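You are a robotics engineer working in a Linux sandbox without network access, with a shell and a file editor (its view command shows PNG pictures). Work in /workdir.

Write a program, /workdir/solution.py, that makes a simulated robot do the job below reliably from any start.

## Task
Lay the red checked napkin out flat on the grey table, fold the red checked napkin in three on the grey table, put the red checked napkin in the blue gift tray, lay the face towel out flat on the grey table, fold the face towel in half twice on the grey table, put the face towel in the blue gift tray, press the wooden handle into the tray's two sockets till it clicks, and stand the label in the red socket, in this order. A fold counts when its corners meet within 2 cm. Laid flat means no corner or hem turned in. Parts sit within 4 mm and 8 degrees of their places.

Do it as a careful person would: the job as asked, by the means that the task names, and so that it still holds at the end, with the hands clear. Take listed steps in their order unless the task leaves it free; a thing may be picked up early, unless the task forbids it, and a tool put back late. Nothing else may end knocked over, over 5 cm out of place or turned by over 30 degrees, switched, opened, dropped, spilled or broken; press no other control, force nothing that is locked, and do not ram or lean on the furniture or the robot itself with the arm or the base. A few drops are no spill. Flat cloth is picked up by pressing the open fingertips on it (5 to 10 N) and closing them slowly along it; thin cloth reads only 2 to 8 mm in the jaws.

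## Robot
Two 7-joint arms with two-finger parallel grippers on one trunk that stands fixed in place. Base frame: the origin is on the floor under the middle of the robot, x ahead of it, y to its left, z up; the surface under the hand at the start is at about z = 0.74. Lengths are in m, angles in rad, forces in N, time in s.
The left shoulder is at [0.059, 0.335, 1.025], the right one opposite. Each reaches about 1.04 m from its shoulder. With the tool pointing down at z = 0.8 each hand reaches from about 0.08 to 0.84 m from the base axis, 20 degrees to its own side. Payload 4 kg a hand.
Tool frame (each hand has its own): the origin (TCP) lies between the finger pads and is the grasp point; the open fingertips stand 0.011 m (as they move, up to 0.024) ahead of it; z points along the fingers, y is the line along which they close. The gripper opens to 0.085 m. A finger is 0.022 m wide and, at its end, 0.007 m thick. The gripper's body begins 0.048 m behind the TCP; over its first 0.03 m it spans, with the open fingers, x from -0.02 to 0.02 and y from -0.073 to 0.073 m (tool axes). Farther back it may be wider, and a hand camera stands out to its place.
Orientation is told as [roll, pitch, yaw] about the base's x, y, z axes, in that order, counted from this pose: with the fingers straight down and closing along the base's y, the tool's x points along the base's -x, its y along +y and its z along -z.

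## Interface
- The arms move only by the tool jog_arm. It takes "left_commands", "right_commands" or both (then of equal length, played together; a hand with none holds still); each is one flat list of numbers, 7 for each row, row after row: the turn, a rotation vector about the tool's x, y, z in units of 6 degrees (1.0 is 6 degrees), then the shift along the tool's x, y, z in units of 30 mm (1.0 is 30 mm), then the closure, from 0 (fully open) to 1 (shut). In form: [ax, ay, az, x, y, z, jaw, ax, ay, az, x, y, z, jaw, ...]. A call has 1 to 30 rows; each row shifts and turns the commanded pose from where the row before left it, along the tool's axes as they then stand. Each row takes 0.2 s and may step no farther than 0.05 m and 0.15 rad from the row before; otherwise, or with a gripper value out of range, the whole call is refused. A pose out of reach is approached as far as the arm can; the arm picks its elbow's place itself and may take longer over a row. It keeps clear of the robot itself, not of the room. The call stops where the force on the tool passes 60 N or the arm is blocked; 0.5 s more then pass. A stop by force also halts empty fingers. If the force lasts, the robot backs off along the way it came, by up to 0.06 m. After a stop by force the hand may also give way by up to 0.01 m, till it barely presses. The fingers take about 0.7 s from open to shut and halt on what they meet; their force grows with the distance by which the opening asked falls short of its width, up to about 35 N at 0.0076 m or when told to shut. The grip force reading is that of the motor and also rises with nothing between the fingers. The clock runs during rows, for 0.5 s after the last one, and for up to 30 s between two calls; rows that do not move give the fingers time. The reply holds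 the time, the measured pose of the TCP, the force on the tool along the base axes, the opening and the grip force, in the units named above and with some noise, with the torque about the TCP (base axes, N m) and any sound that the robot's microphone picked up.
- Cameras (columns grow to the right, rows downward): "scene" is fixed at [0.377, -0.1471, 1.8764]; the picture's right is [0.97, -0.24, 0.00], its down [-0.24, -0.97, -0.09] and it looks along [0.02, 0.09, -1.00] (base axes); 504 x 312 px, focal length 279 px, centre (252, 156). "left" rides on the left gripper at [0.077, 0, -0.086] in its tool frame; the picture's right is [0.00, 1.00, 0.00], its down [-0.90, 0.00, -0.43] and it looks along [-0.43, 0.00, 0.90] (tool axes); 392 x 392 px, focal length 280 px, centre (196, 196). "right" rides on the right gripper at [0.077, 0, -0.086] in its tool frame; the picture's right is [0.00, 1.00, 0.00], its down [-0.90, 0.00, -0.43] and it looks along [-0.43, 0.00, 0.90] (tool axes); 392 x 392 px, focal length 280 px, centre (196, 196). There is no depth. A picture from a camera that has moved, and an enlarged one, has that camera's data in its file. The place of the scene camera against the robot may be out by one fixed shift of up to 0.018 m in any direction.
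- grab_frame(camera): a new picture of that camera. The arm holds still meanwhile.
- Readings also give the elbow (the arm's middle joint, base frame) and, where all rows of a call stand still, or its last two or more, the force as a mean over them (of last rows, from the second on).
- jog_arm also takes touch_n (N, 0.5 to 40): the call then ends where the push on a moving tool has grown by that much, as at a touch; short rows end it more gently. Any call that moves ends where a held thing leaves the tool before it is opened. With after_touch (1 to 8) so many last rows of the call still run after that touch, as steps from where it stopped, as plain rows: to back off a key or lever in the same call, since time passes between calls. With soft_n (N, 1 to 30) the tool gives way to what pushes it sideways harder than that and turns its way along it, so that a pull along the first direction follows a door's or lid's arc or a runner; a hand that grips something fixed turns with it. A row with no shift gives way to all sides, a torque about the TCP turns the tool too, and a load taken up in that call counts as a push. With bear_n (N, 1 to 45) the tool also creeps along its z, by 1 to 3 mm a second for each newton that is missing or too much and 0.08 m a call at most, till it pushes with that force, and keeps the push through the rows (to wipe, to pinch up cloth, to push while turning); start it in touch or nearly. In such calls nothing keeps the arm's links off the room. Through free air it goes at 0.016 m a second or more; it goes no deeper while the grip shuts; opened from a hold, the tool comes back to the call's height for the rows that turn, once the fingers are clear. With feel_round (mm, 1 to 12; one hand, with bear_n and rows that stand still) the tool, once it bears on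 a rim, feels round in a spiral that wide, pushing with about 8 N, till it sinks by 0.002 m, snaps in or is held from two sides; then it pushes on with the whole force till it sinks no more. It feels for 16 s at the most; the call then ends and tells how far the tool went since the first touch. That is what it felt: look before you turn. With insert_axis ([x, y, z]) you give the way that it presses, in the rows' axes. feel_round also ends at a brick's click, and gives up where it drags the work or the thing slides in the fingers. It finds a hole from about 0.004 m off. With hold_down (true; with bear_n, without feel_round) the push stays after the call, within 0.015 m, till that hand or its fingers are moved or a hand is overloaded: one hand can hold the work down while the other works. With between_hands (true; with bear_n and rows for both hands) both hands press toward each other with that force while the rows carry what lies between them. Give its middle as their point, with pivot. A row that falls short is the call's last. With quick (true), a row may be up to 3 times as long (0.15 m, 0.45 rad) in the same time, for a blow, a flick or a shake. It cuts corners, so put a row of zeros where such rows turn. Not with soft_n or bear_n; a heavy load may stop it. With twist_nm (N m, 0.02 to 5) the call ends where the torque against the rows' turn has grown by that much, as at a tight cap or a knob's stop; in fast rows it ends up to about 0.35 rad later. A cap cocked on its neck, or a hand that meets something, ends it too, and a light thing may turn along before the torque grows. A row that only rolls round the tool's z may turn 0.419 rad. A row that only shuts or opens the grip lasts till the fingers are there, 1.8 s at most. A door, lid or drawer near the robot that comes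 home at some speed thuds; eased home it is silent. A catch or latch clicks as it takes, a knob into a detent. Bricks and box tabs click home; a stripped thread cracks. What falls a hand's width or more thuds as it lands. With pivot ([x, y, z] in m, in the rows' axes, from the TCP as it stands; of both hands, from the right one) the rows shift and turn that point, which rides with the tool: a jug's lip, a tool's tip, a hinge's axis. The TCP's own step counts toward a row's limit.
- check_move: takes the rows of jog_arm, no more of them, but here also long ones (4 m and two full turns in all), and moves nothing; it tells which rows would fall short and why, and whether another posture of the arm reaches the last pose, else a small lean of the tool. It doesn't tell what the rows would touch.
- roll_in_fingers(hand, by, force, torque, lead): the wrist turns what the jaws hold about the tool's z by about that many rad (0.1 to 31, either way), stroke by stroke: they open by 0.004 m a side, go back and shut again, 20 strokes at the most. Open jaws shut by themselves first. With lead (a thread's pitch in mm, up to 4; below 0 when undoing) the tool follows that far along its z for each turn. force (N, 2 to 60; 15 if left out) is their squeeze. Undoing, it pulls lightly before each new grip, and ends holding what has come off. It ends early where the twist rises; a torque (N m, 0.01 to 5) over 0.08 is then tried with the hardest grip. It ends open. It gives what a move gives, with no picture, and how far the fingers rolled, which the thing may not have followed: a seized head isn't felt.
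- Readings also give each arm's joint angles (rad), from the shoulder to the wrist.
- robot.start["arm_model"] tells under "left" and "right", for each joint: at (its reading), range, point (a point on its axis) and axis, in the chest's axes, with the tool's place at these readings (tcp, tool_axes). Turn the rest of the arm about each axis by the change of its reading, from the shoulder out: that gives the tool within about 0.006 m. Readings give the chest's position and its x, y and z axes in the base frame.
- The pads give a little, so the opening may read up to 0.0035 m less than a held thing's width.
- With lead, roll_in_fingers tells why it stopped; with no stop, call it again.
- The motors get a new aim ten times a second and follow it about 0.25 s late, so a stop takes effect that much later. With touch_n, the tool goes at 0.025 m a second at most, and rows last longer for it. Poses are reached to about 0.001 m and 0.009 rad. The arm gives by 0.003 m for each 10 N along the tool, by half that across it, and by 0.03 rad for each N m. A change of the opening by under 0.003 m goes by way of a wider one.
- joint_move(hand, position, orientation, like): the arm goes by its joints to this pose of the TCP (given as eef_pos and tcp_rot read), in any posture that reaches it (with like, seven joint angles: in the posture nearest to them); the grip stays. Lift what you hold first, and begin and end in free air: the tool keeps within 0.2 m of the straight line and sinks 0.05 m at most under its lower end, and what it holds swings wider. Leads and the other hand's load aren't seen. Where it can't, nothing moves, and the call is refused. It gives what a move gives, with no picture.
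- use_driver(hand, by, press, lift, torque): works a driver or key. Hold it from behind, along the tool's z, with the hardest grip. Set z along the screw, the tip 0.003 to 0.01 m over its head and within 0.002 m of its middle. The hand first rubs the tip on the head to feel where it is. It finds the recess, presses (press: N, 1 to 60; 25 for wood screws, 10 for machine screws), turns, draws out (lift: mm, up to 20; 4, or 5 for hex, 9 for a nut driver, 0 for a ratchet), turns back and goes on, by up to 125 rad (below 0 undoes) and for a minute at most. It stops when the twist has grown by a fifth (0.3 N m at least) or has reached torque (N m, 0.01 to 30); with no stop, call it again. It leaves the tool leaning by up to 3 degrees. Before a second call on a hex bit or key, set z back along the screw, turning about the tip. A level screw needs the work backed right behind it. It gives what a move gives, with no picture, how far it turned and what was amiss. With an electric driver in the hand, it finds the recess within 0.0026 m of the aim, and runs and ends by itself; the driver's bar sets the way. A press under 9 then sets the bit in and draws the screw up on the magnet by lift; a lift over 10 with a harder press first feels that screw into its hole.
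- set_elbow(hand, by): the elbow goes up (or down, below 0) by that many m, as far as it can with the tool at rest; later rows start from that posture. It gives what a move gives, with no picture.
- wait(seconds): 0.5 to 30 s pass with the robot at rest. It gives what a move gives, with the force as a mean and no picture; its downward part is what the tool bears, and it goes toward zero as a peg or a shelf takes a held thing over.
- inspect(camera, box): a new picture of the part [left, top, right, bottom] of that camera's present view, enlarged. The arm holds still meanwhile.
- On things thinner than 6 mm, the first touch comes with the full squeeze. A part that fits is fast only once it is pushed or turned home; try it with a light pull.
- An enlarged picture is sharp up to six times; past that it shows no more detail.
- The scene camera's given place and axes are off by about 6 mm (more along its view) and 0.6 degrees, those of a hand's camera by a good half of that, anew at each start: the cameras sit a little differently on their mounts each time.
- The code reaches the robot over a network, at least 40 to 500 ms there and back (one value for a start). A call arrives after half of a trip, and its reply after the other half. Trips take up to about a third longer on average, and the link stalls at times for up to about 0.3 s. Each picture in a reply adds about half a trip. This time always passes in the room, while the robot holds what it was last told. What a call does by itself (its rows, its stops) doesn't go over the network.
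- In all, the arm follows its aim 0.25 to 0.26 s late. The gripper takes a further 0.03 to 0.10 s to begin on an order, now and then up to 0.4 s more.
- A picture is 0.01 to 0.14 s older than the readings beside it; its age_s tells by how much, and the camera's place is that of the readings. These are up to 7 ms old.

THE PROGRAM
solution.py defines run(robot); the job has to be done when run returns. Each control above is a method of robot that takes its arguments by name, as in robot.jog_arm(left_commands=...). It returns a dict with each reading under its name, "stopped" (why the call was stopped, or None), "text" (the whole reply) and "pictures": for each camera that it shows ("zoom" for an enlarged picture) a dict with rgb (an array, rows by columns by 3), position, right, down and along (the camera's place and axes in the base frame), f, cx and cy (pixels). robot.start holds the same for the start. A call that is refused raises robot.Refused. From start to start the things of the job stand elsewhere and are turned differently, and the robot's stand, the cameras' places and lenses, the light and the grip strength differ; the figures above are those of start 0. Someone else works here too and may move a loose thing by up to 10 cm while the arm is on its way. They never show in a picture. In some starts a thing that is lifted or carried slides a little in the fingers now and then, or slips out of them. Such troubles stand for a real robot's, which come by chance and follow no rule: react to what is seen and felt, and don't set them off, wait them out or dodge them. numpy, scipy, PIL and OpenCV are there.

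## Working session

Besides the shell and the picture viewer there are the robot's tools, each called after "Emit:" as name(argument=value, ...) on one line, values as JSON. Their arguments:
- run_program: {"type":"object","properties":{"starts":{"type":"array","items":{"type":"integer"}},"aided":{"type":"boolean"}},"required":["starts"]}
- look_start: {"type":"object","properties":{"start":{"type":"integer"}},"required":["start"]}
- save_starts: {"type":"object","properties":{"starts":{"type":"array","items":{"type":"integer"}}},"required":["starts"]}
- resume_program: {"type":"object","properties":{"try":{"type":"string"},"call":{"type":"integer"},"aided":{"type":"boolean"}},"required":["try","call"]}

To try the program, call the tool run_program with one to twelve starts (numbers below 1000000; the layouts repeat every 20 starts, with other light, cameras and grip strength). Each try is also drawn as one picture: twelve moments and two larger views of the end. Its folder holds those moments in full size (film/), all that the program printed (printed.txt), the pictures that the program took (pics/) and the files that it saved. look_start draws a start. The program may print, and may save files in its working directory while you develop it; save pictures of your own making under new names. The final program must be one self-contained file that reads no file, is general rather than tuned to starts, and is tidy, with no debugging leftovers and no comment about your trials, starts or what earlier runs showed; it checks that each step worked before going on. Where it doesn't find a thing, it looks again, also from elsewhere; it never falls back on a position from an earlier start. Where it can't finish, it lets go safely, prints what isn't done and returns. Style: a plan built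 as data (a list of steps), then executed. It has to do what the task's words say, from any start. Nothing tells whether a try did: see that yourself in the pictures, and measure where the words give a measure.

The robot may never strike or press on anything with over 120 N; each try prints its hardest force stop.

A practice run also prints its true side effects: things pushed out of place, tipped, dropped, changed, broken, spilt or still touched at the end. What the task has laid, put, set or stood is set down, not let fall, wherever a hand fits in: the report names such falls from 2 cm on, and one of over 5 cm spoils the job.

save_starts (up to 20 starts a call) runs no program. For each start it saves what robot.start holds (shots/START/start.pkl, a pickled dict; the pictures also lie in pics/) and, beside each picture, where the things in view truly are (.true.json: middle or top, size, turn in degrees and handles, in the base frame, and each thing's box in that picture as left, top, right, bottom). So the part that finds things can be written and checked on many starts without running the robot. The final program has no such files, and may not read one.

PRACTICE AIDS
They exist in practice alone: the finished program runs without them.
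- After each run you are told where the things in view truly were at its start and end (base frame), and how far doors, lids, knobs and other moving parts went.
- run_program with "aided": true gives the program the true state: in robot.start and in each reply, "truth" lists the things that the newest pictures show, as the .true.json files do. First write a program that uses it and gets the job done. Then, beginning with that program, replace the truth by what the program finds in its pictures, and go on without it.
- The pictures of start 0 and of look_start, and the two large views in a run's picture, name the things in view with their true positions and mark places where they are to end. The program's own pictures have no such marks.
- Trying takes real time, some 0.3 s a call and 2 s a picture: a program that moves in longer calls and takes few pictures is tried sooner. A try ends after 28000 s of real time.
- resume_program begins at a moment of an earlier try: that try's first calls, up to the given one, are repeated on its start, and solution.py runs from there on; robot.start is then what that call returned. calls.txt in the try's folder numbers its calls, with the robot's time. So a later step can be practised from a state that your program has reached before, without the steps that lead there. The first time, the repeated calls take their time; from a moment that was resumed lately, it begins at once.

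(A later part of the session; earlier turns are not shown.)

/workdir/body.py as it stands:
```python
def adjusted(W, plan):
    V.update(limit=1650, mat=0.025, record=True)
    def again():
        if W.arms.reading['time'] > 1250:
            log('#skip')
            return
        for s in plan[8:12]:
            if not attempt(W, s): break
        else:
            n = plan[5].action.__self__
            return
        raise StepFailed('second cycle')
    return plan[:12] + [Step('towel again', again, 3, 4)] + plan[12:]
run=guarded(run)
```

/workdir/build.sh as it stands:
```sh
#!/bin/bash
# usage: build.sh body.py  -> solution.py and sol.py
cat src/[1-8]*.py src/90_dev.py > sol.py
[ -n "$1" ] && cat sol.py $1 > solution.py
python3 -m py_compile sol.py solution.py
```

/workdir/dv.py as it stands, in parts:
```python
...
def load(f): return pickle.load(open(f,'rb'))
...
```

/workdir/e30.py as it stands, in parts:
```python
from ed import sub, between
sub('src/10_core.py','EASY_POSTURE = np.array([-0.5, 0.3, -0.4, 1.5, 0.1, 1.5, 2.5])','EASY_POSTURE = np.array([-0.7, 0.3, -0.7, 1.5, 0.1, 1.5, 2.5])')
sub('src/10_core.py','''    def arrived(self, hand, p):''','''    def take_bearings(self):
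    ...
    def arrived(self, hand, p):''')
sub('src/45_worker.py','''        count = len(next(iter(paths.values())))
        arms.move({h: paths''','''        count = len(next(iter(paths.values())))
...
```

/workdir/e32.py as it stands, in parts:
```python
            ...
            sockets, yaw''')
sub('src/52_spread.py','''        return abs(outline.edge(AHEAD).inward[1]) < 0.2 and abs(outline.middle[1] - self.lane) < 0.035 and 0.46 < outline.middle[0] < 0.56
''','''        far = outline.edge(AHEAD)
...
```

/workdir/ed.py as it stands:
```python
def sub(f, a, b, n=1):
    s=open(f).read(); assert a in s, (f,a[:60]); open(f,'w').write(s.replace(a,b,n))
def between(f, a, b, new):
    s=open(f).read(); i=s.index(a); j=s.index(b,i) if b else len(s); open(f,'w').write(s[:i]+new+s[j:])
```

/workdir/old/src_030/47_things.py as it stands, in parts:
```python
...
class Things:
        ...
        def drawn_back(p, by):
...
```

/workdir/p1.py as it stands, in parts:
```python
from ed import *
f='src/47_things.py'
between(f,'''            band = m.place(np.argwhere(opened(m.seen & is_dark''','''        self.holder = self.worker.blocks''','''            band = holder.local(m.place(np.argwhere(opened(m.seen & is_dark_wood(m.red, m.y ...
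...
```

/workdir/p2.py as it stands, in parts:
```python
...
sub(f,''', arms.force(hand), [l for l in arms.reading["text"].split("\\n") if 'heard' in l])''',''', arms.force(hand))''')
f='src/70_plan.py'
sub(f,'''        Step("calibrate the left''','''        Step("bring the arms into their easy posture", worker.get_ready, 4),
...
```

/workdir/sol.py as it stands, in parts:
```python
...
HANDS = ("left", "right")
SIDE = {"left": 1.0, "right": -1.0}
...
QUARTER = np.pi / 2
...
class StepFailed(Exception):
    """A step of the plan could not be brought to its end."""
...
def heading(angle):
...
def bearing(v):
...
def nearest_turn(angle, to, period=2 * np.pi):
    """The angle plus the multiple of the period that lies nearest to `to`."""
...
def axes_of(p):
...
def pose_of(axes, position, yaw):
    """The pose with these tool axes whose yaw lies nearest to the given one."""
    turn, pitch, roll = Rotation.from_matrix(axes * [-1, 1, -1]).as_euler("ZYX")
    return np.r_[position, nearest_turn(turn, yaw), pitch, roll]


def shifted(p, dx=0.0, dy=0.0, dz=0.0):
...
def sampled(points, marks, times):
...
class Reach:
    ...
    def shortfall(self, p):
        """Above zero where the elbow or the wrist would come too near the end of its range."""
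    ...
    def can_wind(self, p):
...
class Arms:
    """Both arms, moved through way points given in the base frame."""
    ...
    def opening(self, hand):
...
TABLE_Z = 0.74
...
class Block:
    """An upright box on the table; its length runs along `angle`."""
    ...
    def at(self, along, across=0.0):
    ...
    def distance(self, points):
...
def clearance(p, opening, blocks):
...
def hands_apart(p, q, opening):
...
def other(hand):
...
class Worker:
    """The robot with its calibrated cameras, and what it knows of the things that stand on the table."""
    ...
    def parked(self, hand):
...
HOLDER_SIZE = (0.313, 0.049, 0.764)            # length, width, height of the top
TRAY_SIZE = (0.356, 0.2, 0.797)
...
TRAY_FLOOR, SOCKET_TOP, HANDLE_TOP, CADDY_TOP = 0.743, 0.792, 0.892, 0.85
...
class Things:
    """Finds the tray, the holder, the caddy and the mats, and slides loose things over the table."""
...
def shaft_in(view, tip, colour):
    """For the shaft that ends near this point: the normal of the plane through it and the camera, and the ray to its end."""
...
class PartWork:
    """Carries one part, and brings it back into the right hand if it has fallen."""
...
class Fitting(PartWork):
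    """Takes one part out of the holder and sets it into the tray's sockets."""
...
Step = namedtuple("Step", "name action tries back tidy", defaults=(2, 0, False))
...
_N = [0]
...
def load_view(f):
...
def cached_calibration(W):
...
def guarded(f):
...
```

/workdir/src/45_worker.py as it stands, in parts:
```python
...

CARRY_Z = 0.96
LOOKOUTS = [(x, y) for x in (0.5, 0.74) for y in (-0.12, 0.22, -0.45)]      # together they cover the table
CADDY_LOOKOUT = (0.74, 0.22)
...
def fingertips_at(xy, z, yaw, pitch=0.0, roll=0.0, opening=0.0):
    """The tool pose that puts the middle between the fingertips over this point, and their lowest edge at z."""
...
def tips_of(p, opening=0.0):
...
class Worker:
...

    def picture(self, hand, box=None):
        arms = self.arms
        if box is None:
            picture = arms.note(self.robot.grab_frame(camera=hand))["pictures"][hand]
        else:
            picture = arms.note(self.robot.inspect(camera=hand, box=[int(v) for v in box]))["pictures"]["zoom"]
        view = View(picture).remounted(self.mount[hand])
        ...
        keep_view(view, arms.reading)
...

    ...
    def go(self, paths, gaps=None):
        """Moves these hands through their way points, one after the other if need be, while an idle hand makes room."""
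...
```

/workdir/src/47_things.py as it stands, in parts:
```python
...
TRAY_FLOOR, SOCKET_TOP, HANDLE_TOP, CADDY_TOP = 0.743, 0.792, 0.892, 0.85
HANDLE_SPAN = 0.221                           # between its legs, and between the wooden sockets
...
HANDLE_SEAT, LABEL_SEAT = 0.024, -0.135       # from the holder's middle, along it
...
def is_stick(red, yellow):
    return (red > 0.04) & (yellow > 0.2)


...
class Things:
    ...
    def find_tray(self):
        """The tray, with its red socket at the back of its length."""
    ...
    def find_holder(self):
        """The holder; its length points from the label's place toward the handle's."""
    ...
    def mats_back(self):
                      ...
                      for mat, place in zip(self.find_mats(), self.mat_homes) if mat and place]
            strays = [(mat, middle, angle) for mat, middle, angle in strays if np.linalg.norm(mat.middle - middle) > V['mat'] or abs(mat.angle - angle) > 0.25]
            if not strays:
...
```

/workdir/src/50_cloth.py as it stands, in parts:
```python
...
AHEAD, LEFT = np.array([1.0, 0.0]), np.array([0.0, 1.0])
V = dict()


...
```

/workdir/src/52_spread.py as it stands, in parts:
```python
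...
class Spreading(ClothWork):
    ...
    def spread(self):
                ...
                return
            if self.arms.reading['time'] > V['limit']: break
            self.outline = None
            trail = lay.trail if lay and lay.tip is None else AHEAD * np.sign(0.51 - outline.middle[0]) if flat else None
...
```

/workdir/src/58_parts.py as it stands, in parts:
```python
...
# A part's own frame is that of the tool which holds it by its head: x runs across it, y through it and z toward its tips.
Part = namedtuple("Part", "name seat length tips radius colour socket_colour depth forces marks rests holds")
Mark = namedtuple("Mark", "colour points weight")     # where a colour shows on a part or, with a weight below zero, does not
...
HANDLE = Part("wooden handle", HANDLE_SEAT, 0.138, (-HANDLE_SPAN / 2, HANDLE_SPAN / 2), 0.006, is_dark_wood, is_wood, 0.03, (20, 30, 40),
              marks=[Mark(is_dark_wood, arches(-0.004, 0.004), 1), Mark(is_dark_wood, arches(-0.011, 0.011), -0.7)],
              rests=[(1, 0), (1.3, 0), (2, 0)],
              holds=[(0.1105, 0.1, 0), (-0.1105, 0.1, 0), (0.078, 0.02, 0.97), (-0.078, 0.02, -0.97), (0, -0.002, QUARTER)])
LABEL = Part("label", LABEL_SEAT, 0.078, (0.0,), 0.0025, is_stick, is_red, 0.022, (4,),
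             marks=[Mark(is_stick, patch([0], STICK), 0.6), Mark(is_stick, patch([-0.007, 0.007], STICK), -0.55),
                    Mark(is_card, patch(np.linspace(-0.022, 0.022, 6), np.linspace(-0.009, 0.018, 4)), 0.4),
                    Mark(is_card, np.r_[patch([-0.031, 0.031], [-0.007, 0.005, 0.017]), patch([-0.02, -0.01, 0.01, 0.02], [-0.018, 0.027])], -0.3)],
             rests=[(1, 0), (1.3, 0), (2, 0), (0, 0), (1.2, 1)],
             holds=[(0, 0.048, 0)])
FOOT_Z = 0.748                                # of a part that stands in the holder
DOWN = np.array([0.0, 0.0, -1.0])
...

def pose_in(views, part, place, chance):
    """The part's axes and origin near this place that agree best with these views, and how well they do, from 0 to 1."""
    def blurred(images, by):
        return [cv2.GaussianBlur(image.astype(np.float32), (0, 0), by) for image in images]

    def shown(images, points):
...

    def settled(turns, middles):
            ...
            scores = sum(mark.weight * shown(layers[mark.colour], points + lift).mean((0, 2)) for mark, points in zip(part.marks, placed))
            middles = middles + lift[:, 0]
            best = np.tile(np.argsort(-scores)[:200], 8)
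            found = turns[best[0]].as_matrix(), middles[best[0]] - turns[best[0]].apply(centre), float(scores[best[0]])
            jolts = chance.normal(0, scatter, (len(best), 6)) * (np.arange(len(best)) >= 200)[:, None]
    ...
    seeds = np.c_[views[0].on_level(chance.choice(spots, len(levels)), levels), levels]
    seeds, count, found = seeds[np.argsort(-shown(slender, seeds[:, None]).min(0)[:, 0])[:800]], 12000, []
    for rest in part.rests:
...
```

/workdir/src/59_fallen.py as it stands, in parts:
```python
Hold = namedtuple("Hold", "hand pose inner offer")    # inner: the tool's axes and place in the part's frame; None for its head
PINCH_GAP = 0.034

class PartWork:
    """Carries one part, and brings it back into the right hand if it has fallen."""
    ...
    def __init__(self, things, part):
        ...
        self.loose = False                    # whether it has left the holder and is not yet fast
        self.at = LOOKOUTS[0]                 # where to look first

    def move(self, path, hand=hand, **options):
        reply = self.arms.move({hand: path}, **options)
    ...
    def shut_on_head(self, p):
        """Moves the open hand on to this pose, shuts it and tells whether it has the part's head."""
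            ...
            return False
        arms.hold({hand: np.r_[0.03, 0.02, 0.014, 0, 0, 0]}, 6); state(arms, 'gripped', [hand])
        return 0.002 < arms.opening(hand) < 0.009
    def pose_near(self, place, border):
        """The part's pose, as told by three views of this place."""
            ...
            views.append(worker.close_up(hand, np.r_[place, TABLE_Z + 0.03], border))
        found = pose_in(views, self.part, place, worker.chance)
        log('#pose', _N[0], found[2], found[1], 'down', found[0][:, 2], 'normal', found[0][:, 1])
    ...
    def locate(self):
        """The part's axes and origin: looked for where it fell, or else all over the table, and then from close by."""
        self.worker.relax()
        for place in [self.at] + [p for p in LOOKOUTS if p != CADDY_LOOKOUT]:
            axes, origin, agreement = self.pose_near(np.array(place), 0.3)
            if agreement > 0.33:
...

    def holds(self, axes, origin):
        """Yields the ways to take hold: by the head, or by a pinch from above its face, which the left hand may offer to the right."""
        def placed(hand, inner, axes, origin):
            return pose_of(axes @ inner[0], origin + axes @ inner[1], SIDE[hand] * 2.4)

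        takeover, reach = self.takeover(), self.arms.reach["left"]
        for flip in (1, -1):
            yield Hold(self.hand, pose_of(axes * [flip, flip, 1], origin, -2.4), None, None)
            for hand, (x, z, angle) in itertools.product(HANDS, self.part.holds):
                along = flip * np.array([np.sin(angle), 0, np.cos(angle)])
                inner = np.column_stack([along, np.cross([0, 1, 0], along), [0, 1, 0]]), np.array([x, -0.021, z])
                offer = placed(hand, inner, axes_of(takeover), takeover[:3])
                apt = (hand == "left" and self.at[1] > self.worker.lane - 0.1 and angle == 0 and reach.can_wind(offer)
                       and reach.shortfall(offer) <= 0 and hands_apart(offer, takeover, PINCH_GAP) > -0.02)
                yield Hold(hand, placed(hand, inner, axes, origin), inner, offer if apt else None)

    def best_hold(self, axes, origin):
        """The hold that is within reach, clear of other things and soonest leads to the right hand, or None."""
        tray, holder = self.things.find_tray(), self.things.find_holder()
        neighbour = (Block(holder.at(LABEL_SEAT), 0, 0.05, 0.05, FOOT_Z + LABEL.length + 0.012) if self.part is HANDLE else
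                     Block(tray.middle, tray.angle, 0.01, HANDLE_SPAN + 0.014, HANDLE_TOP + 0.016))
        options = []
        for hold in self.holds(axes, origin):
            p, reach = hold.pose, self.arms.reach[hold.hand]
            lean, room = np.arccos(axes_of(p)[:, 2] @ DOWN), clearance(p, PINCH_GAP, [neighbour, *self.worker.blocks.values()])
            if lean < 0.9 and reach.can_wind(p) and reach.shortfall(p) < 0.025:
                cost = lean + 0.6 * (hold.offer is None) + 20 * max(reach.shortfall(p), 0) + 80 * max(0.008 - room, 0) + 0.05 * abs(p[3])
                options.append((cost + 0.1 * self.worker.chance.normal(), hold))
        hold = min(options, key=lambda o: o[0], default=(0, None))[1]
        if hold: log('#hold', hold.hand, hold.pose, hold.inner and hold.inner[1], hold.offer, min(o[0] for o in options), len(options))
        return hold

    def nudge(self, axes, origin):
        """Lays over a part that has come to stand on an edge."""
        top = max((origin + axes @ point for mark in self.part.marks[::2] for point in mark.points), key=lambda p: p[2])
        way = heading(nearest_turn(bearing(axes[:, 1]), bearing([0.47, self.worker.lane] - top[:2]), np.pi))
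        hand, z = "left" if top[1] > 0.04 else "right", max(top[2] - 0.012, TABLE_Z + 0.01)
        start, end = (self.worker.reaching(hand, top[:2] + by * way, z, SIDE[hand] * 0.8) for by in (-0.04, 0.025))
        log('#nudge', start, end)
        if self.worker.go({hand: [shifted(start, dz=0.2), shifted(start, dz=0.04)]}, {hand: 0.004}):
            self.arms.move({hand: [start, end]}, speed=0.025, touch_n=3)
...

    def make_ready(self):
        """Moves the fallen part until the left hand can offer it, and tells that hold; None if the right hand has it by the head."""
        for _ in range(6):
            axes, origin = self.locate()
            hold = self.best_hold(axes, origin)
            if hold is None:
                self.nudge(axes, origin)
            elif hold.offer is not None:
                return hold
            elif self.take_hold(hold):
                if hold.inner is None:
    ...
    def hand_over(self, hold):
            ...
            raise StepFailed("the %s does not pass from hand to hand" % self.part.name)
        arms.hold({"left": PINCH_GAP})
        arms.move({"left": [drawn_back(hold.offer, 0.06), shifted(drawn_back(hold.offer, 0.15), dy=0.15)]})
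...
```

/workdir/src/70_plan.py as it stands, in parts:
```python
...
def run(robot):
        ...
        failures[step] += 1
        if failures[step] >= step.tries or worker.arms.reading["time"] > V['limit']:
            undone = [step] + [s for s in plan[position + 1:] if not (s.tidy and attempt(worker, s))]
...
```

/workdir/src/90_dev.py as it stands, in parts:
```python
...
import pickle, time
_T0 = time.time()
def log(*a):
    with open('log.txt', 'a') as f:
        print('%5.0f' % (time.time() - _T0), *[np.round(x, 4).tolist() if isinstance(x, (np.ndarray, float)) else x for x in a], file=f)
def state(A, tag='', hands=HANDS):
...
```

```bash
cd /workdir; cat > e1.py <<'E'
from ed import *
sub('src/47_things.py','return (red > 0.04) & (yellow > 0.2)\n','return (red > 0.04) & (red < 0.56 * yellow) & (yellow > 0.2) & (yellow < 0.68)\n')
f='src/58_parts.py'
sub(f,'''"name seat length tips radius colour socket_colour depth forces marks rests holds")''','''"name seat length tips radius colour socket_colour depth forces marks rests holds rolls widths")''')
sub(f,'''(0, -0.002, QUARTER)])''','''(0, -0.002, QUARTER)],
              rolls=[0], widths=(0.0085, 0.017))''')
sub(f,'''holds=[(0, 0.048, 0)])''','''holds=[(0, 0.048, 0), (0, 0.036, 0), (0, 0.066, 0)],
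             rolls=np.arange(-3, 4) * QUARTER / 3, widths=(0.002, 0.006))''')
sub(f,'''def pose_in(views, part, place, chance):
    """The part's axes and origin near this place that agree best with these views, and how well they do, from 0 to 1."""
''','''def pose_in(views, part, place, solids, chance):
    """The part's axes and origin, near this place and outside the solids, that agree best with these views, and how well, from 0 to 1."""
    def is_taken(points):
        return np.min([solid.distance(points) for solid in solids], axis=0) < 0.003

''')
sub(f,'''            middles = middles + lift[:, 0]
''','''            middles = middles + lift[:, 0]
            scores = scores - is_taken(middles)
''')
sub(f,'''    seeds, count, found = seeds[np.argsort(-shown(slender, seeds[:, None]).min(0)[:, 0])[:800]], 12000, []''',
'''    seeds, count, found = seeds[np.argsort(is_taken(seeds) - shown(slender, seeds[:, None]).min(0)[:, 0])[:800]], 12000, []''')
f='src/59_fallen.py'
between(f,'Hold = namedtuple','class PartWork','''# inner: the tool's axes and place in the part's frame, None for its head; slant: how far they are off a pinch square to its face
Hold = namedtuple("Hold", "hand pose inner slant offer")


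''')
sub(f,'''        self.at = LOOKOUTS[0]                 # where to look first
''','''        self.at = LOOKOUTS[0]                 # where to look first
        self.gap = part.widths[1] + 0.017     # the opening for a pinch
''')
sub(f,'''        found = pose_in(views, self.part, place, worker.chance)''','''        solids = [block for name, block in worker.blocks.items() if name in ("caddy", ("socket", 1), ("socket", -1))]
        found = pose_in(views, self.part, place, solids, worker.chance)''')
sub(f,'''        for place in [self.at] + [p for p in LOOKOUTS if p != CADDY_LOOKOUT]:
            axes, origin, agreement = self.pose_near(np.array(place), 0.3)''','''        for place, border in [(self.at, 0.14)] + [(p, 0.3) for p in [self.at] + LOOKOUTS]:
            axes, origin, agreement = self.pose_near(np.array(place), border)''')
between(f,'    def holds(self','    def make_ready','''    def holds(self, axes, origin):
        """Yields the ways to take hold: by the head, or by a pinch of a shaft, which the left hand may offer to the right."""
        def placed(hand, inner, axes, origin):
            return pose_of(axes @ inner[0], origin + axes @ inner[1], SIDE[hand] * 2.4)

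        takeover, reach = self.takeover(), self.arms.reach["left"]
        for flip in (1, -1):
            yield Hold(self.hand, pose_of(axes * [flip, flip, 1], origin, -2.4), None, 0.0, None)
            for hand, (x, z, angle), roll, tilt in itertools.product(HANDS, self.part.holds, self.part.rolls, np.arange(-2, 3) * 0.39):
                along, slant = flip * np.array([np.sin(angle), 0, np.cos(angle)]), abs(tilt) + abs(roll) / 2
                tool = np.column_stack([along, np.cross([0, 1, 0], along), [0, 1, 0]]) @ Rotation.from_euler("XY", [roll, tilt]).as_matrix()
                inner = tool, np.array([x, 0, z]) - 0.021 * tool[:, 2]
                offer = placed(hand, inner, axes_of(takeover), takeover[:3])
                apt = (hand == "left" and self.at[1] > self.worker.lane - 0.1 and slant == 0 and z == self.part.holds[0][1]
                       and reach.can_wind(offer) and reach.shortfall(offer) <= 0 and hands_apart(offer, takeover, self.gap) > -0.02)
                yield Hold(hand, placed(hand, inner, axes, origin), inner, slant, offer if apt else None)

    def best_hold(self, axes, origin):
        """The hold that is within reach, clear of other things and soonest leads to the right hand."""
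        tray, holder = self.things.find_tray(), self.things.find_holder()
        neighbour = (Block(holder.at(LABEL_SEAT), 0, 0.05, 0.05, FOOT_Z + LABEL.length + 0.012) if self.part is HANDLE else
                     Block(tray.middle, tray.angle, 0.01, HANDLE_SPAN + 0.014, HANDLE_TOP + 0.016))
        blocks, options = [neighbour, Block(origin, 0, 1, 1, TABLE_Z - 0.004), *self.worker.blocks.values()], []
        for hold in self.holds(axes, origin):
            p, reach = hold.pose, self.arms.reach[hold.hand]
            lean = np.arccos(np.clip(axes_of(p)[:, 2] @ DOWN, -1, 1))
            if lean < 0.9 and reach.can_wind(p) and reach.shortfall(p) < 0.025:
                room = min(clearance(drawn_back(p, by), self.gap, blocks) - by / 6 for by in (0, 0.03, 0.06))
                cost = (lean + 0.5 * hold.slant + 0.6 * (hold.offer is None) + 20 * max(reach.shortfall(p), 0) + 80 * max(0.008 - room, 0)
                        + 0.05 * abs(p[3]))
                if room > -0.008:
                    options.append((cost + 0.07 * self.worker.chance.normal(), hold))
        if not options:
            raise StepFailed("no hand can get at the " + self.part.name)
        hold = min(options, key=lambda o: o[0])[1]  #D
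        log('#hold', hold.hand, hold.pose, hold.inner and hold.inner[1], hold.slant, hold.offer, min(o[0] for o in options), len(options))
        return min(options, key=lambda o: o[0])[1]

    def pinch(self, hand, p):
        """Feels on to this pose, shuts the hand and tells whether it has a shaft of the part and nothing else."""
        arms = self.arms
        if arms.move({hand: drawn_back(p, -0.004)}, speed=0.012, touch_n=2)["stopped"]:
            arms.move({hand: drawn_back(arms.aim[hand], 0.0012)})
        state(arms, 'touch', [hand])
        arms.hold({hand: np.r_[np.linspace(self.gap, 0, 6)[1:], 0]}, 6)
        state(arms, 'pinched', [hand])
        return self.part.widths[0] < arms.opening(hand) < self.part.widths[1]

    def take_hold(self, hold):
        """Takes this hold and, unless it is that of the head, lifts the part; tells whether the hand has it."""
        arms, hand, p = self.arms, hold.hand, hold.pose
        before = drawn_back(p, 0.06)
        if self.worker.go({hand: [np.r_[before[:2], 1.04, p[3:]], before]}, {hand: self.gap}):
            if not arms.move({hand: drawn_back(p, 0.015)}, speed=0.025, touch_n=3)["stopped"]:
                if hold.inner is None and self.shut_on_head(p) and arms.opening(hand) < self.part.widths[1]:
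                    return True
                if hold.inner is not None and self.pinch(hand, p):
                    self.move(shifted(arms.aim[hand], dz=0.03), hand, speed=0.04)
                    self.move(shifted(arms.aim[hand], dz=0.07), hand, speed=0.1)
                    state(arms, 'lifted', [hand])
                    return True
                arms.hold({hand: self.gap})
            arms.move({hand: before}, speed=0.08)
        arms.move({hand: shifted(arms.aim[hand], dz=0.18)})
        return False

    def lay_down(self, hold):
        """Lays the pinched part flat in the lane, with its head toward the robot as far as the wrist allows."""
        arms, hand = self.arms, hold.hand
        poses = []
        for way in (0, -0.6, 0.6, -1.2):
            axes = np.column_stack([np.r_[heading(way - QUARTER), 0], DOWN, np.r_[heading(way), 0]])
            origin = np.r_[0.44, self.worker.lane, TABLE_Z] - axes[:, 2] * self.part.length / 2
            p = pose_of(axes @ hold.inner[0], origin + axes @ hold.inner[1], SIDE[hand] * 2.4)
            poses.append(fingertips_at(tips_of(p), TABLE_Z, p[3], *np.clip(p[4:], -0.6, 0.6)))
        p, here = next(filter(arms.reach[hand].can_wind, poses), poses[0]), arms.aim[hand]
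        high = max(here[2], HANDLE_TOP + 0.1 if self.part is LABEL and here[1] < self.worker.lane - 0.12 else 0.88)
        self.move([np.r_[here[:2], high, here[3:]], np.r_[p[:2], high, p[3:]], shifted(p, dz=0.06)], hand, speed=0.12)
        self.move(shifted(p, dz=-0.003), hand, speed=0.018, touch_n=2)
        state(arms, 'laid', [hand])
        arms.hold({hand: self.gap + 0.01})
        arms.move({hand: shifted(arms.aim[hand], dz=0.15)})

''')
sub(f,'''            axes, origin = self.locate()
            hold = self.best_hold(axes, origin)
            if hold is None:
                self.nudge(axes, origin)
            elif hold.offer is not None:
                return hold
            elif self.take_hold(hold):''','''            hold = self.best_hold(*self.locate())
            if hold.offer is not None:
                return hold
            if self.take_hold(hold):''')
sub(f,'arms.hold({"left": PINCH_GAP})','arms.hold({"left": 0.034})')
sub(f,"np.r_[0.03, 0.02, 0.014, 0, 0, 0]","np.minimum([0.03, 0.02, 0.014, 0, 0, 0], arms.gap[hand])")
sub('src/47_things.py',"V['mat']","0.025")
sub('src/50_cloth.py',"V = dict()\n","")
sub('src/90_dev.py',"_T0 = time.time()\n","_T0 = time.time()\nV = dict()\n")
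sub('src/52_spread.py',"            if self.arms.reading['time'] > V['limit']: break\n","            if self.worker.is_out_of_time():\n                break\n")
sub('src/70_plan.py',"""worker.arms.reading["time"] > V['limit']""","worker.is_out_of_time()")
sub('src/45_worker.py',"CARRY_Z = 0.96\n","PATIENCE = 3000                               # s after which nothing is tried over again\nCARRY_Z = 0.96\n")
sub('src/45_worker.py',"    def picture(self, hand, box=None):",'''    def is_out_of_time(self):
        return self.arms.reading["time"] > PATIENCE

    def picture(self, hand, box=None):''')
E
python3 e1.py; grep -n "PINCH_GAP\|V\[" src/[1-8]*.py
python3 - <<'E'
import pickle,numpy as np
C=pickle.load(open('/workdir/calib.pkl','rb')); print(list(C))
print({k:np.round(pickle.load(open(f'/workdir/shots/{k}/start.pkl','rb'))['pictures']['scene']['position'],4).tolist() for k in list(range(12))+[161,164,165,167,169,179]})
E
```

```text
[0, 1, 2, 3, 4, 5, 6, 7, 8, 9, 10, 11]
{0: [0.377, -0.1471, 1.8764], 1: [0.7014, 0.0236, 2.1974], 2: [0.6685, 0.0952, 1.8321], 3: [0.8046, -0.3557, 2.1413], 4: [0.5205, -0.2457, 1.8607], 5: [0.7065, -0.2145, 1.8266], 6: [0.43, -0.2813, 2.2139], 7: [0.6103, -0.3286, 1.8269], 8: [0.6088, -0.1689, 1.8572], 9: [0.4783, -0.0339, 1.8775], 10: [0.4072, -0.2482, 1.8657], 11: [0.5588, 0.0481, 1.8635], 161: [0.5638, -0.2721, 1.8501], 164: [0.7042, -0.0347, 1.8377], 165: [0.4511, -0.31, 1.8509], 167: [0.0762, 0.0881, 1.7998], 169: [0.5835, -0.403, 1.808], 179: [0.7022, 0.0423, 1.8314]}
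```

```bash
cd /workdir; cat > body_033.py <<'E'
import sys,glob
class Enough(BaseException): pass
def start_number(robot):
    for f in glob.glob('/workdir/shots/*/pics/000_scene.json'):
        if np.allclose(__import__('json').load(open(f))['position'],robot.start['pictures']['scene']['position'],atol=3e-4): return int(f.split('/')[3])
MODES={0:('N',[0.72,0.62,0.8]),1:('N',[0.62,0.76,0.9]),2:('N',[0.85,0.68,0.56]),3:('T',[0.72,0.62,0.8]),4:('T',[0.66,0.76,0.58]),5:('T',[0.75,0.85,0.62]),
       6:('F',[0.62,0.72,0.56,0.9,0.59]),7:('F',[0.58,0.86,0.66,0.53,0.78])}
def adjusted(W, plan):
    V.update(record=True)
    k=start_number(W.robot); mode,pend=MODES.get(k,('C',[])); pend=list(pend); log('#mode',k,mode)
    move=PartWork.move
    def dropping(self,path,hand='right',**o):
        if pend and self.part is LABEL and sys._getframe(1).f_code.co_name=='feel_in' and o.get('speed')==0.12 and W.arms.reading['time']<740:
            P=np.vstack([self.arms.aim[hand],np.atleast_2d(path)]); s=np.r_[0,np.cumsum(np.linalg.norm(np.diff(P[:,:3],axis=0),axis=1)+1e-6)]
            t=pend.pop(0)*s[-1]; path=sampled(P,s,np.r_[s[1:][s[1:]<t],t])
            self.arms.move({hand:path},**o); self.arms.hold({hand:0.03},2); self.arms.hold({hand:0},2); log('#drop',path[-1])
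            path=path[-1]
        return move(self,path,hand,**o)
    PartWork.move=dropping
    go=Worker.go
    def timed(self,*a,**k):
        if self.arms.reading['time']>(900 if mode!='C' else 860): raise Enough()
        return go(self,*a,**k)
    Worker.go=timed
    am=Arms.move
    def filming(self,*a,**k):
        f=sys._getframe(1)
        if f.f_code.co_name=='release' and f.f_locals['gap']<0.05 and self.gap['left']<0.08:
            for h in HANDS: W.picture(h,[96,192,296,392])
            log('#rel',_N[0])
        return am(self,*a,**k)
    Arms.move=filming
    head=[plan[0],Step('calibrate',lambda:cached_calibration(W)),plan[3]]
    if mode=='C':
        def again():
            if W.arms.reading['time']>700: raise Enough()
            raise StepFailed('second cycle')
        return head+plan[4:8]+[Step('again',again,9,3)]
    return head+{'N':plan[4:8],'T':plan[4:5]+plan[8:12],'F':[]}[mode]+plan[12:15]
_run=guarded(run)
def run(robot):
    try: _run(robot)
    except Enough: log('#enough')
E
ls shots/0/pics shots/165/pics; ./build.sh body_033.py; cp -r src old/src_033
cat > t42.py <<'E'
import sol,pickle,types,time,os
from sol import *
os.chdir('/tmp')
s=pickle.load(open('/workdir/shots/0/start.pkl','rb'))
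W=Worker(types.SimpleNamespace(start=s)); W.lane=-0.125; T=Things(W)
tray=Block((0.5,-0.415),0,*TRAY_SIZE); holder=Block((0.61,-0.11),QUARTER,*HOLDER_SIZE); blocks=W.blocks
for side in (1, -1):
    blocks["tray side", side] = Block(tray.at(0, side * (tray.width / 2 - 0.005)), tray.angle, tray.length, 0.01, tray.top)
    blocks["tray end", side] = Block(tray.at(side * (tray.length / 2 - 0.005)), tray.angle, 0.01, tray.width, tray.top)
    blocks["socket", side] = Block(tray.at(0, side * HANDLE_SPAN / 2), tray.angle, 0.02, 0.026, SOCKET_TOP)
blocks['holder']=holder
T.find_tray=lambda:tray; T.find_holder=lambda:holder
np.set_printoptions(precision=3,suppress=True)
for part,cs in ((LABEL,[(0.41,-0.35,0.746),(0.45,-0.4,0.765),(0.47,-0.4,0.765),(0.36,-0.34,0.746),(0.44,-0.125,0.743),(0.41,-0.3,0.743)]),(HANDLE,[(0.44,-0.125,0.743),(0.5,-0.41,0.8),(0.45,-0.41,0.77)])):
  P=Fitting(T,part)
  for c in cs:
    for a in (0,0.8,1.57,3.14,-1.57):
        axes=np.column_stack([np.r_[heading(a - QUARTER), 0], DOWN, np.r_[heading(a), 0]]); o=np.array(c)-axes[:,2]*part.length/2; P.at=np.array(c[:2])
        t=time.time()
        try: h=P.best_hold(axes,o); print(part.name,c,a,h.hand,h.pose,round(h.slant,2),h.offer is not None,round(time.time()-t,2))
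        except StepFailed as e: print(c,a,e)
E
python3 t42.py
```

```text
shots/0/pics:
000_left.json
000_left.png
000_left.true.json
000_right.json
000_right.png
000_right.true.json
000_scene.json
000_scene.png
000_scene.true.json

shots/165/pics:
000_left.json
000_left.png
000_left.true.json
000_right.json
000_right.png
000_right.true.json
000_scene.json
000_scene.png
000_scene.true.json
label (0.41, -0.35, 0.746) 0 right [ 0.411 -0.36   0.763 -3.344  0.336 -0.558] 0.65 False 0.11
label (0.41, -0.35, 0.746) 0.8 right [ 0.402 -0.358  0.765 -2.342  0.39   0.   ] 0.39 False 0.11
label (0.41, -0.35, 0.746) 1.57 right [ 0.41  -0.353  0.767 -1.572  0.     0.   ] 0.0 False 0.11
label (0.41, -0.35, 0.746) 3.14 right [ 0.405 -0.36   0.763 -3.346  0.336 -0.558] 0.65 False 0.1
label (0.41, -0.35, 0.746) -1.57 right [ 0.41  -0.377  0.767 -1.57   0.     0.   ] 0.0 False 0.1
label (0.45, -0.4, 0.765) 0 right [ 0.447 -0.39   0.783  0.     0.    -0.524] 0.26 False 0.1
label (0.45, -0.4, 0.765) 0.8 right [ 0.442 -0.408  0.784 -5.483 -0.39   0.   ] 0.39 False 0.11
label (0.45, -0.4, 0.765) 1.57 right [ 0.44  -0.381  0.782 -1.369  0.336  0.558] 0.65 False 0.11
label (0.45, -0.4, 0.765) 3.14 right [ 0.415 -0.41   0.782 -3.346  0.336 -0.558] 0.65 False 0.1
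label (0.45, -0.4, 0.765) -1.57 left [ 0.44  -0.419  0.782  1.369  0.336 -0.558] 0.65 False 0.11
(0.47, -0.4, 0.765) 0 no hand can get at the label
label (0.47, -0.4, 0.765) 0.8 left [ 0.46  -0.395  0.783  0.8    0.    -0.524] 0.26 False 0.11
label (0.47, -0.4, 0.765) 1.57 right [ 0.46  -0.381  0.782 -1.369  0.336  0.558] 0.65 False 0.11
label (0.47, -0.4, 0.765) 3.14 right [ 0.443 -0.389  0.783 -0.002  0.    -0.524] 0.26 False 0.09
label (0.47, -0.4, 0.765) -1.57 right [ 0.46  -0.405  0.782 -1.367  0.336  0.558] 0.65 False 0.11
label (0.36, -0.34, 0.746) 0 right [ 0.369 -0.351  0.764 -3.142  0.    -0.524] 0.26 False 0.1
label (0.36, -0.34, 0.746) 0.8 right [ 0.365 -0.349  0.764 -5.483 -0.     0.524] 0.26 False 0.1
label (0.36, -0.34, 0.746) 1.57 left [ 0.36  -0.305  0.765  1.57   0.39   0.   ] 0.39 False 0.11
label (0.36, -0.34, 0.746) 3.14 right [ 0.363 -0.351  0.764 -3.143  0.    -0.524] 0.26 False 0.1
(0.36, -0.34, 0.746) -1.57 no hand can get at the label
label (0.44, -0.125, 0.743) 0 left [ 0.449 -0.125  0.764  0.     0.     0.   ] 0.0 True 0.13
label (0.44, -0.125, 0.743) 0.8 left [ 0.446 -0.119  0.764  0.8    0.     0.   ] 0.0 True 0.12
label (0.44, -0.125, 0.743) 1.57 left [ 0.44  -0.116  0.764  1.57   0.     0.   ] 0.0 True 0.13
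label (0.44, -0.125, 0.743) 3.14 left [ 0.431 -0.125  0.764 -0.002  0.     0.   ] 0.0 True 0.13
label (0.44, -0.125, 0.743) -1.57 left [ 0.44  -0.134  0.764  1.572  0.     0.   ] 0.0 True 0.13
label (0.41, -0.3, 0.743) 0 right [ 0.419 -0.289  0.761  0.     0.    -0.524] 0.26 False 0.11
label (0.41, -0.3, 0.743) 0.8 left [ 0.429 -0.281  0.764  0.8    0.     0.   ] 0.0 False 0.11
label (0.41, -0.3, 0.743) 1.57 right [ 0.41  -0.273  0.764 -4.713  0.     0.   ] 0.0 False 0.11
label (0.41, -0.3, 0.743) 3.14 right [ 0.383 -0.289  0.761 -0.002  0.    -0.524] 0.26 False 0.11
label (0.41, -0.3, 0.743) -1.57 right [ 0.41  -0.289  0.762 -1.57  -0.39   0.   ] 0.39 False 0.11
wooden handle (0.44, -0.125, 0.743) 0 left [ 0.471 -0.235  0.764  0.     0.     0.   ] 0.0 True 0.07
wooden handle (0.44, -0.125, 0.743) 0.8 left [ 0.382 -0.026  0.764  0.8    0.     0.   ] 0.0 True 0.06
wooden handle (0.44, -0.125, 0.743) 1.57 left [ 0.33  -0.094  0.764  1.57   0.     0.   ] 0.0 True 0.07
wooden handle (0.44, -0.125, 0.743) 3.14 left [ 0.409 -0.014  0.764 -0.002  0.     0.   ] 0.0 True 0.07
wooden handle (0.44, -0.125, 0.743) -1.57 left [ 0.33  -0.156  0.764  1.572  0.     0.   ] 0.0 True 0.07
wooden handle (0.5, -0.41, 0.8) 0 right [ 0.429 -0.41   0.821 -1.571  0.     0.   ] 0.0 False 0.05
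wooden handle (0.5, -0.41, 0.8) 0.8 right [ 0.451 -0.461  0.821 -0.771  0.     0.   ] 0.0 False 0.04
wooden handle (0.5, -0.41, 0.8) 1.57 right [ 0.422 -0.459  0.821 -0.602  0.     0.   ] 0.0 False 0.05
wooden handle (0.5, -0.41, 0.8) 3.14 right [ 0.571 -0.41   0.821 -1.572  0.     0.   ] 0.0 False 0.05
wooden handle (0.5, -0.41, 0.8) -1.57 right [ 0.39  -0.441  0.821 -1.57   0.     0.   ] 0.0 False 0.04
wooden handle (0.45, -0.41, 0.77) 0 right [ 0.379 -0.41   0.791 -1.571  0.     0.   ] 0.0 False 0.05
wooden handle (0.45, -0.41, 0.77) 0.8 right [ 0.401 -0.461  0.791 -0.771  0.     0.   ] 0.0 False 0.04
wooden handle (0.45, -0.41, 0.77) 1.57 right [ 0.372 -0.459  0.791 -0.602  0.     0.   ] 0.0 False 0.04
wooden handle (0.45, -0.41, 0.77) 3.14 right [ 0.521 -0.41   0.791 -1.572  0.     0.   ] 0.0 False 0.05
wooden handle (0.45, -0.41, 0.77) -1.57 right [ 0.561 -0.441  0.791 -1.57   0.     0.   ] 0.0 False 0.05/workdir/sol.py:1844: UserWarning: Gimbal lock detected. Setting third angle to zero since it is not possible to uniquely determine all angles.
  offer = placed(hand, inner, axes_of(takeover), takeover[:3])
```

```bash
cd /workdir; cat > e2.py <<'E'
from ed import *
sub('src/10_core.py','''    turn, pitch, roll = Rotation.from_matrix(axes * [-1, 1, -1]).as_euler("ZYX")
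    return np.r_[position, nearest_turn(turn, yaw), pitch, roll]''','''    pitch, roll = np.arcsin(np.clip(axes[2, 0], -1, 1)), np.arctan2(axes[2, 1], -axes[2, 2])
    return np.r_[position, nearest_turn(bearing(-axes[:, 0]), yaw), pitch, roll]''')
sub('src/59_fallen.py','''            if lean < 0.9 and reach.can_wind(p) and reach.shortfall(p) < 0.025:''','''            apart = abs(p[1] - self.worker.parked(other(hold.hand))[1])
            if lean < 0.9 and apart > 0.16 and reach.can_wind(p) and reach.shortfall(p) < 0.025:''')
E
python3 e2.py; ./build.sh body_033.py; python3 t42.py | cut -c1-110 | sed -n '8,22p'; python3 - <<'E'
import os,time
from sol import *
p=np.array([0,0,0,-4.0,0.3,-0.7]); print(pose_of(axes_of(p),p[:3],-2.4))
vs=[load_view(f'runs/027_start0/v{n:03d}.pkl')[0] for n in (28,31,39)]
t=time.time(); print(pose_in(vs,LABEL,np.array([0.5,-0.3]),[Block((0.5,-0.305),0,0.02,0.026,0.792),Block((0.5,-0.525),0,0.02,0.026,0.792)],np.random.default_rng(0))[1:],time.time()-t)
for n in (33,34):
    v,r=load_view(f'runs/027_start0/v{n:03d}.pkl'); print(shaft_in(v,np.array(r['right_eef_pos'])-[0,0,0.078],is_stick))
E
rm -rf old/src_033; cp -r src old/src_033; timeout 100 python3 mock.py 0 runs/027_start0/v002.pkl; tail -3 /tmp/mock/log.txt | cut -c1-200; head -3 /tmp/mock/log.txt | cut -c1-100
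```

```text
label (0.45, -0.4, 0.765) 1.57 right [ 0.44  -0.411  0.782 -1.369  0.336  0.558] 0.65 False 0.06
label (0.45, -0.4, 0.765) 3.14 right [ 0.415 -0.41   0.782 -3.346  0.336 -0.558] 0.65 False 0.05
label (0.45, -0.4, 0.765) -1.57 right [ 0.44  -0.417  0.782 -1.367  0.336  0.558] 0.65 False 0.07
(0.47, -0.4, 0.765) 0 no hand can get at the label
label (0.47, -0.4, 0.765) 0.8 right [ 0.458 -0.413  0.78  -2.342  0.78   0.   ] 0.78 False 0.06
label (0.47, -0.4, 0.765) 1.57 right [ 0.46  -0.381  0.782 -1.369  0.336  0.558] 0.65 False 0.07
label (0.47, -0.4, 0.765) 3.14 right [ 0.443 -0.389  0.783 -0.002  0.    -0.524] 0.26 False 0.05
label (0.47, -0.4, 0.765) -1.57 right [ 0.46  -0.435  0.782 -1.367  0.336  0.558] 0.65 False 0.06
label (0.36, -0.34, 0.746) 0 right [ 0.357 -0.351  0.764 -3.142  0.    -0.524] 0.26 False 0.05
label (0.36, -0.34, 0.746) 0.8 right [ 0.365 -0.349  0.764 -5.483  0.     0.524] 0.26 False 0.05
label (0.36, -0.34, 0.746) 1.57 right [ 0.36  -0.305  0.765 -1.572 -0.39   0.   ] 0.39 False 0.06
label (0.36, -0.34, 0.746) 3.14 right [ 0.363 -0.351  0.764 -3.143  0.    -0.524] 0.26 False 0.05
(0.36, -0.34, 0.746) -1.57 no hand can get at the label
label (0.44, -0.125, 0.743) 0 left [ 0.449 -0.125  0.764  0.     0.     0.   ] 0.0 True 0.1
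label (0.44, -0.125, 0.743) 0.8 left [ 0.446 -0.119  0.764  0.8    0.     0.   ] 0.0 True 0.09
[ 0.   0.   0.  -4.   0.3 -0.7]
(array([ 0.49382308, -0.28724326,  0.85856793]), 0.2753114402294159) 1.9741055965423584
(array([-0.79375685, -0.60652668,  0.04555714]), array([ 0.45023534, -0.63627345, -0.6264537 ]))
(array([-0.83735521,  0.5460387 , -0.02603834]), array([-0.40894291, -0.65730383, -0.63302241]))
Could not slide the holder out of the way: the holder is nowhere to be seen.
Could not slide the holder out of the way: the holder is nowhere to be seen.
Not done: slide the holder out of the way; lay the red checked napkin out flat; fold the red checked napkin in three; put the red checked napkin in the tray; slide the holder within reach; press the wooden handle into the tray's sockets; stand the label in the red socket.
    1 #failed the holder is nowhere to be seen
    1 #step 0 slide the holder out of the way
    2 #failed the holder is nowhere to be seen
    0 #mode 0 N
    0 #step 0 bring the arms into their easy posture
    0 straightened left t 0.0 p [0.42, 0.4, 1.08, 0.8, 0.1, 0.0] err [0.0, 0.0, 0.0, 0.0, 0.0, 0.0] 
```

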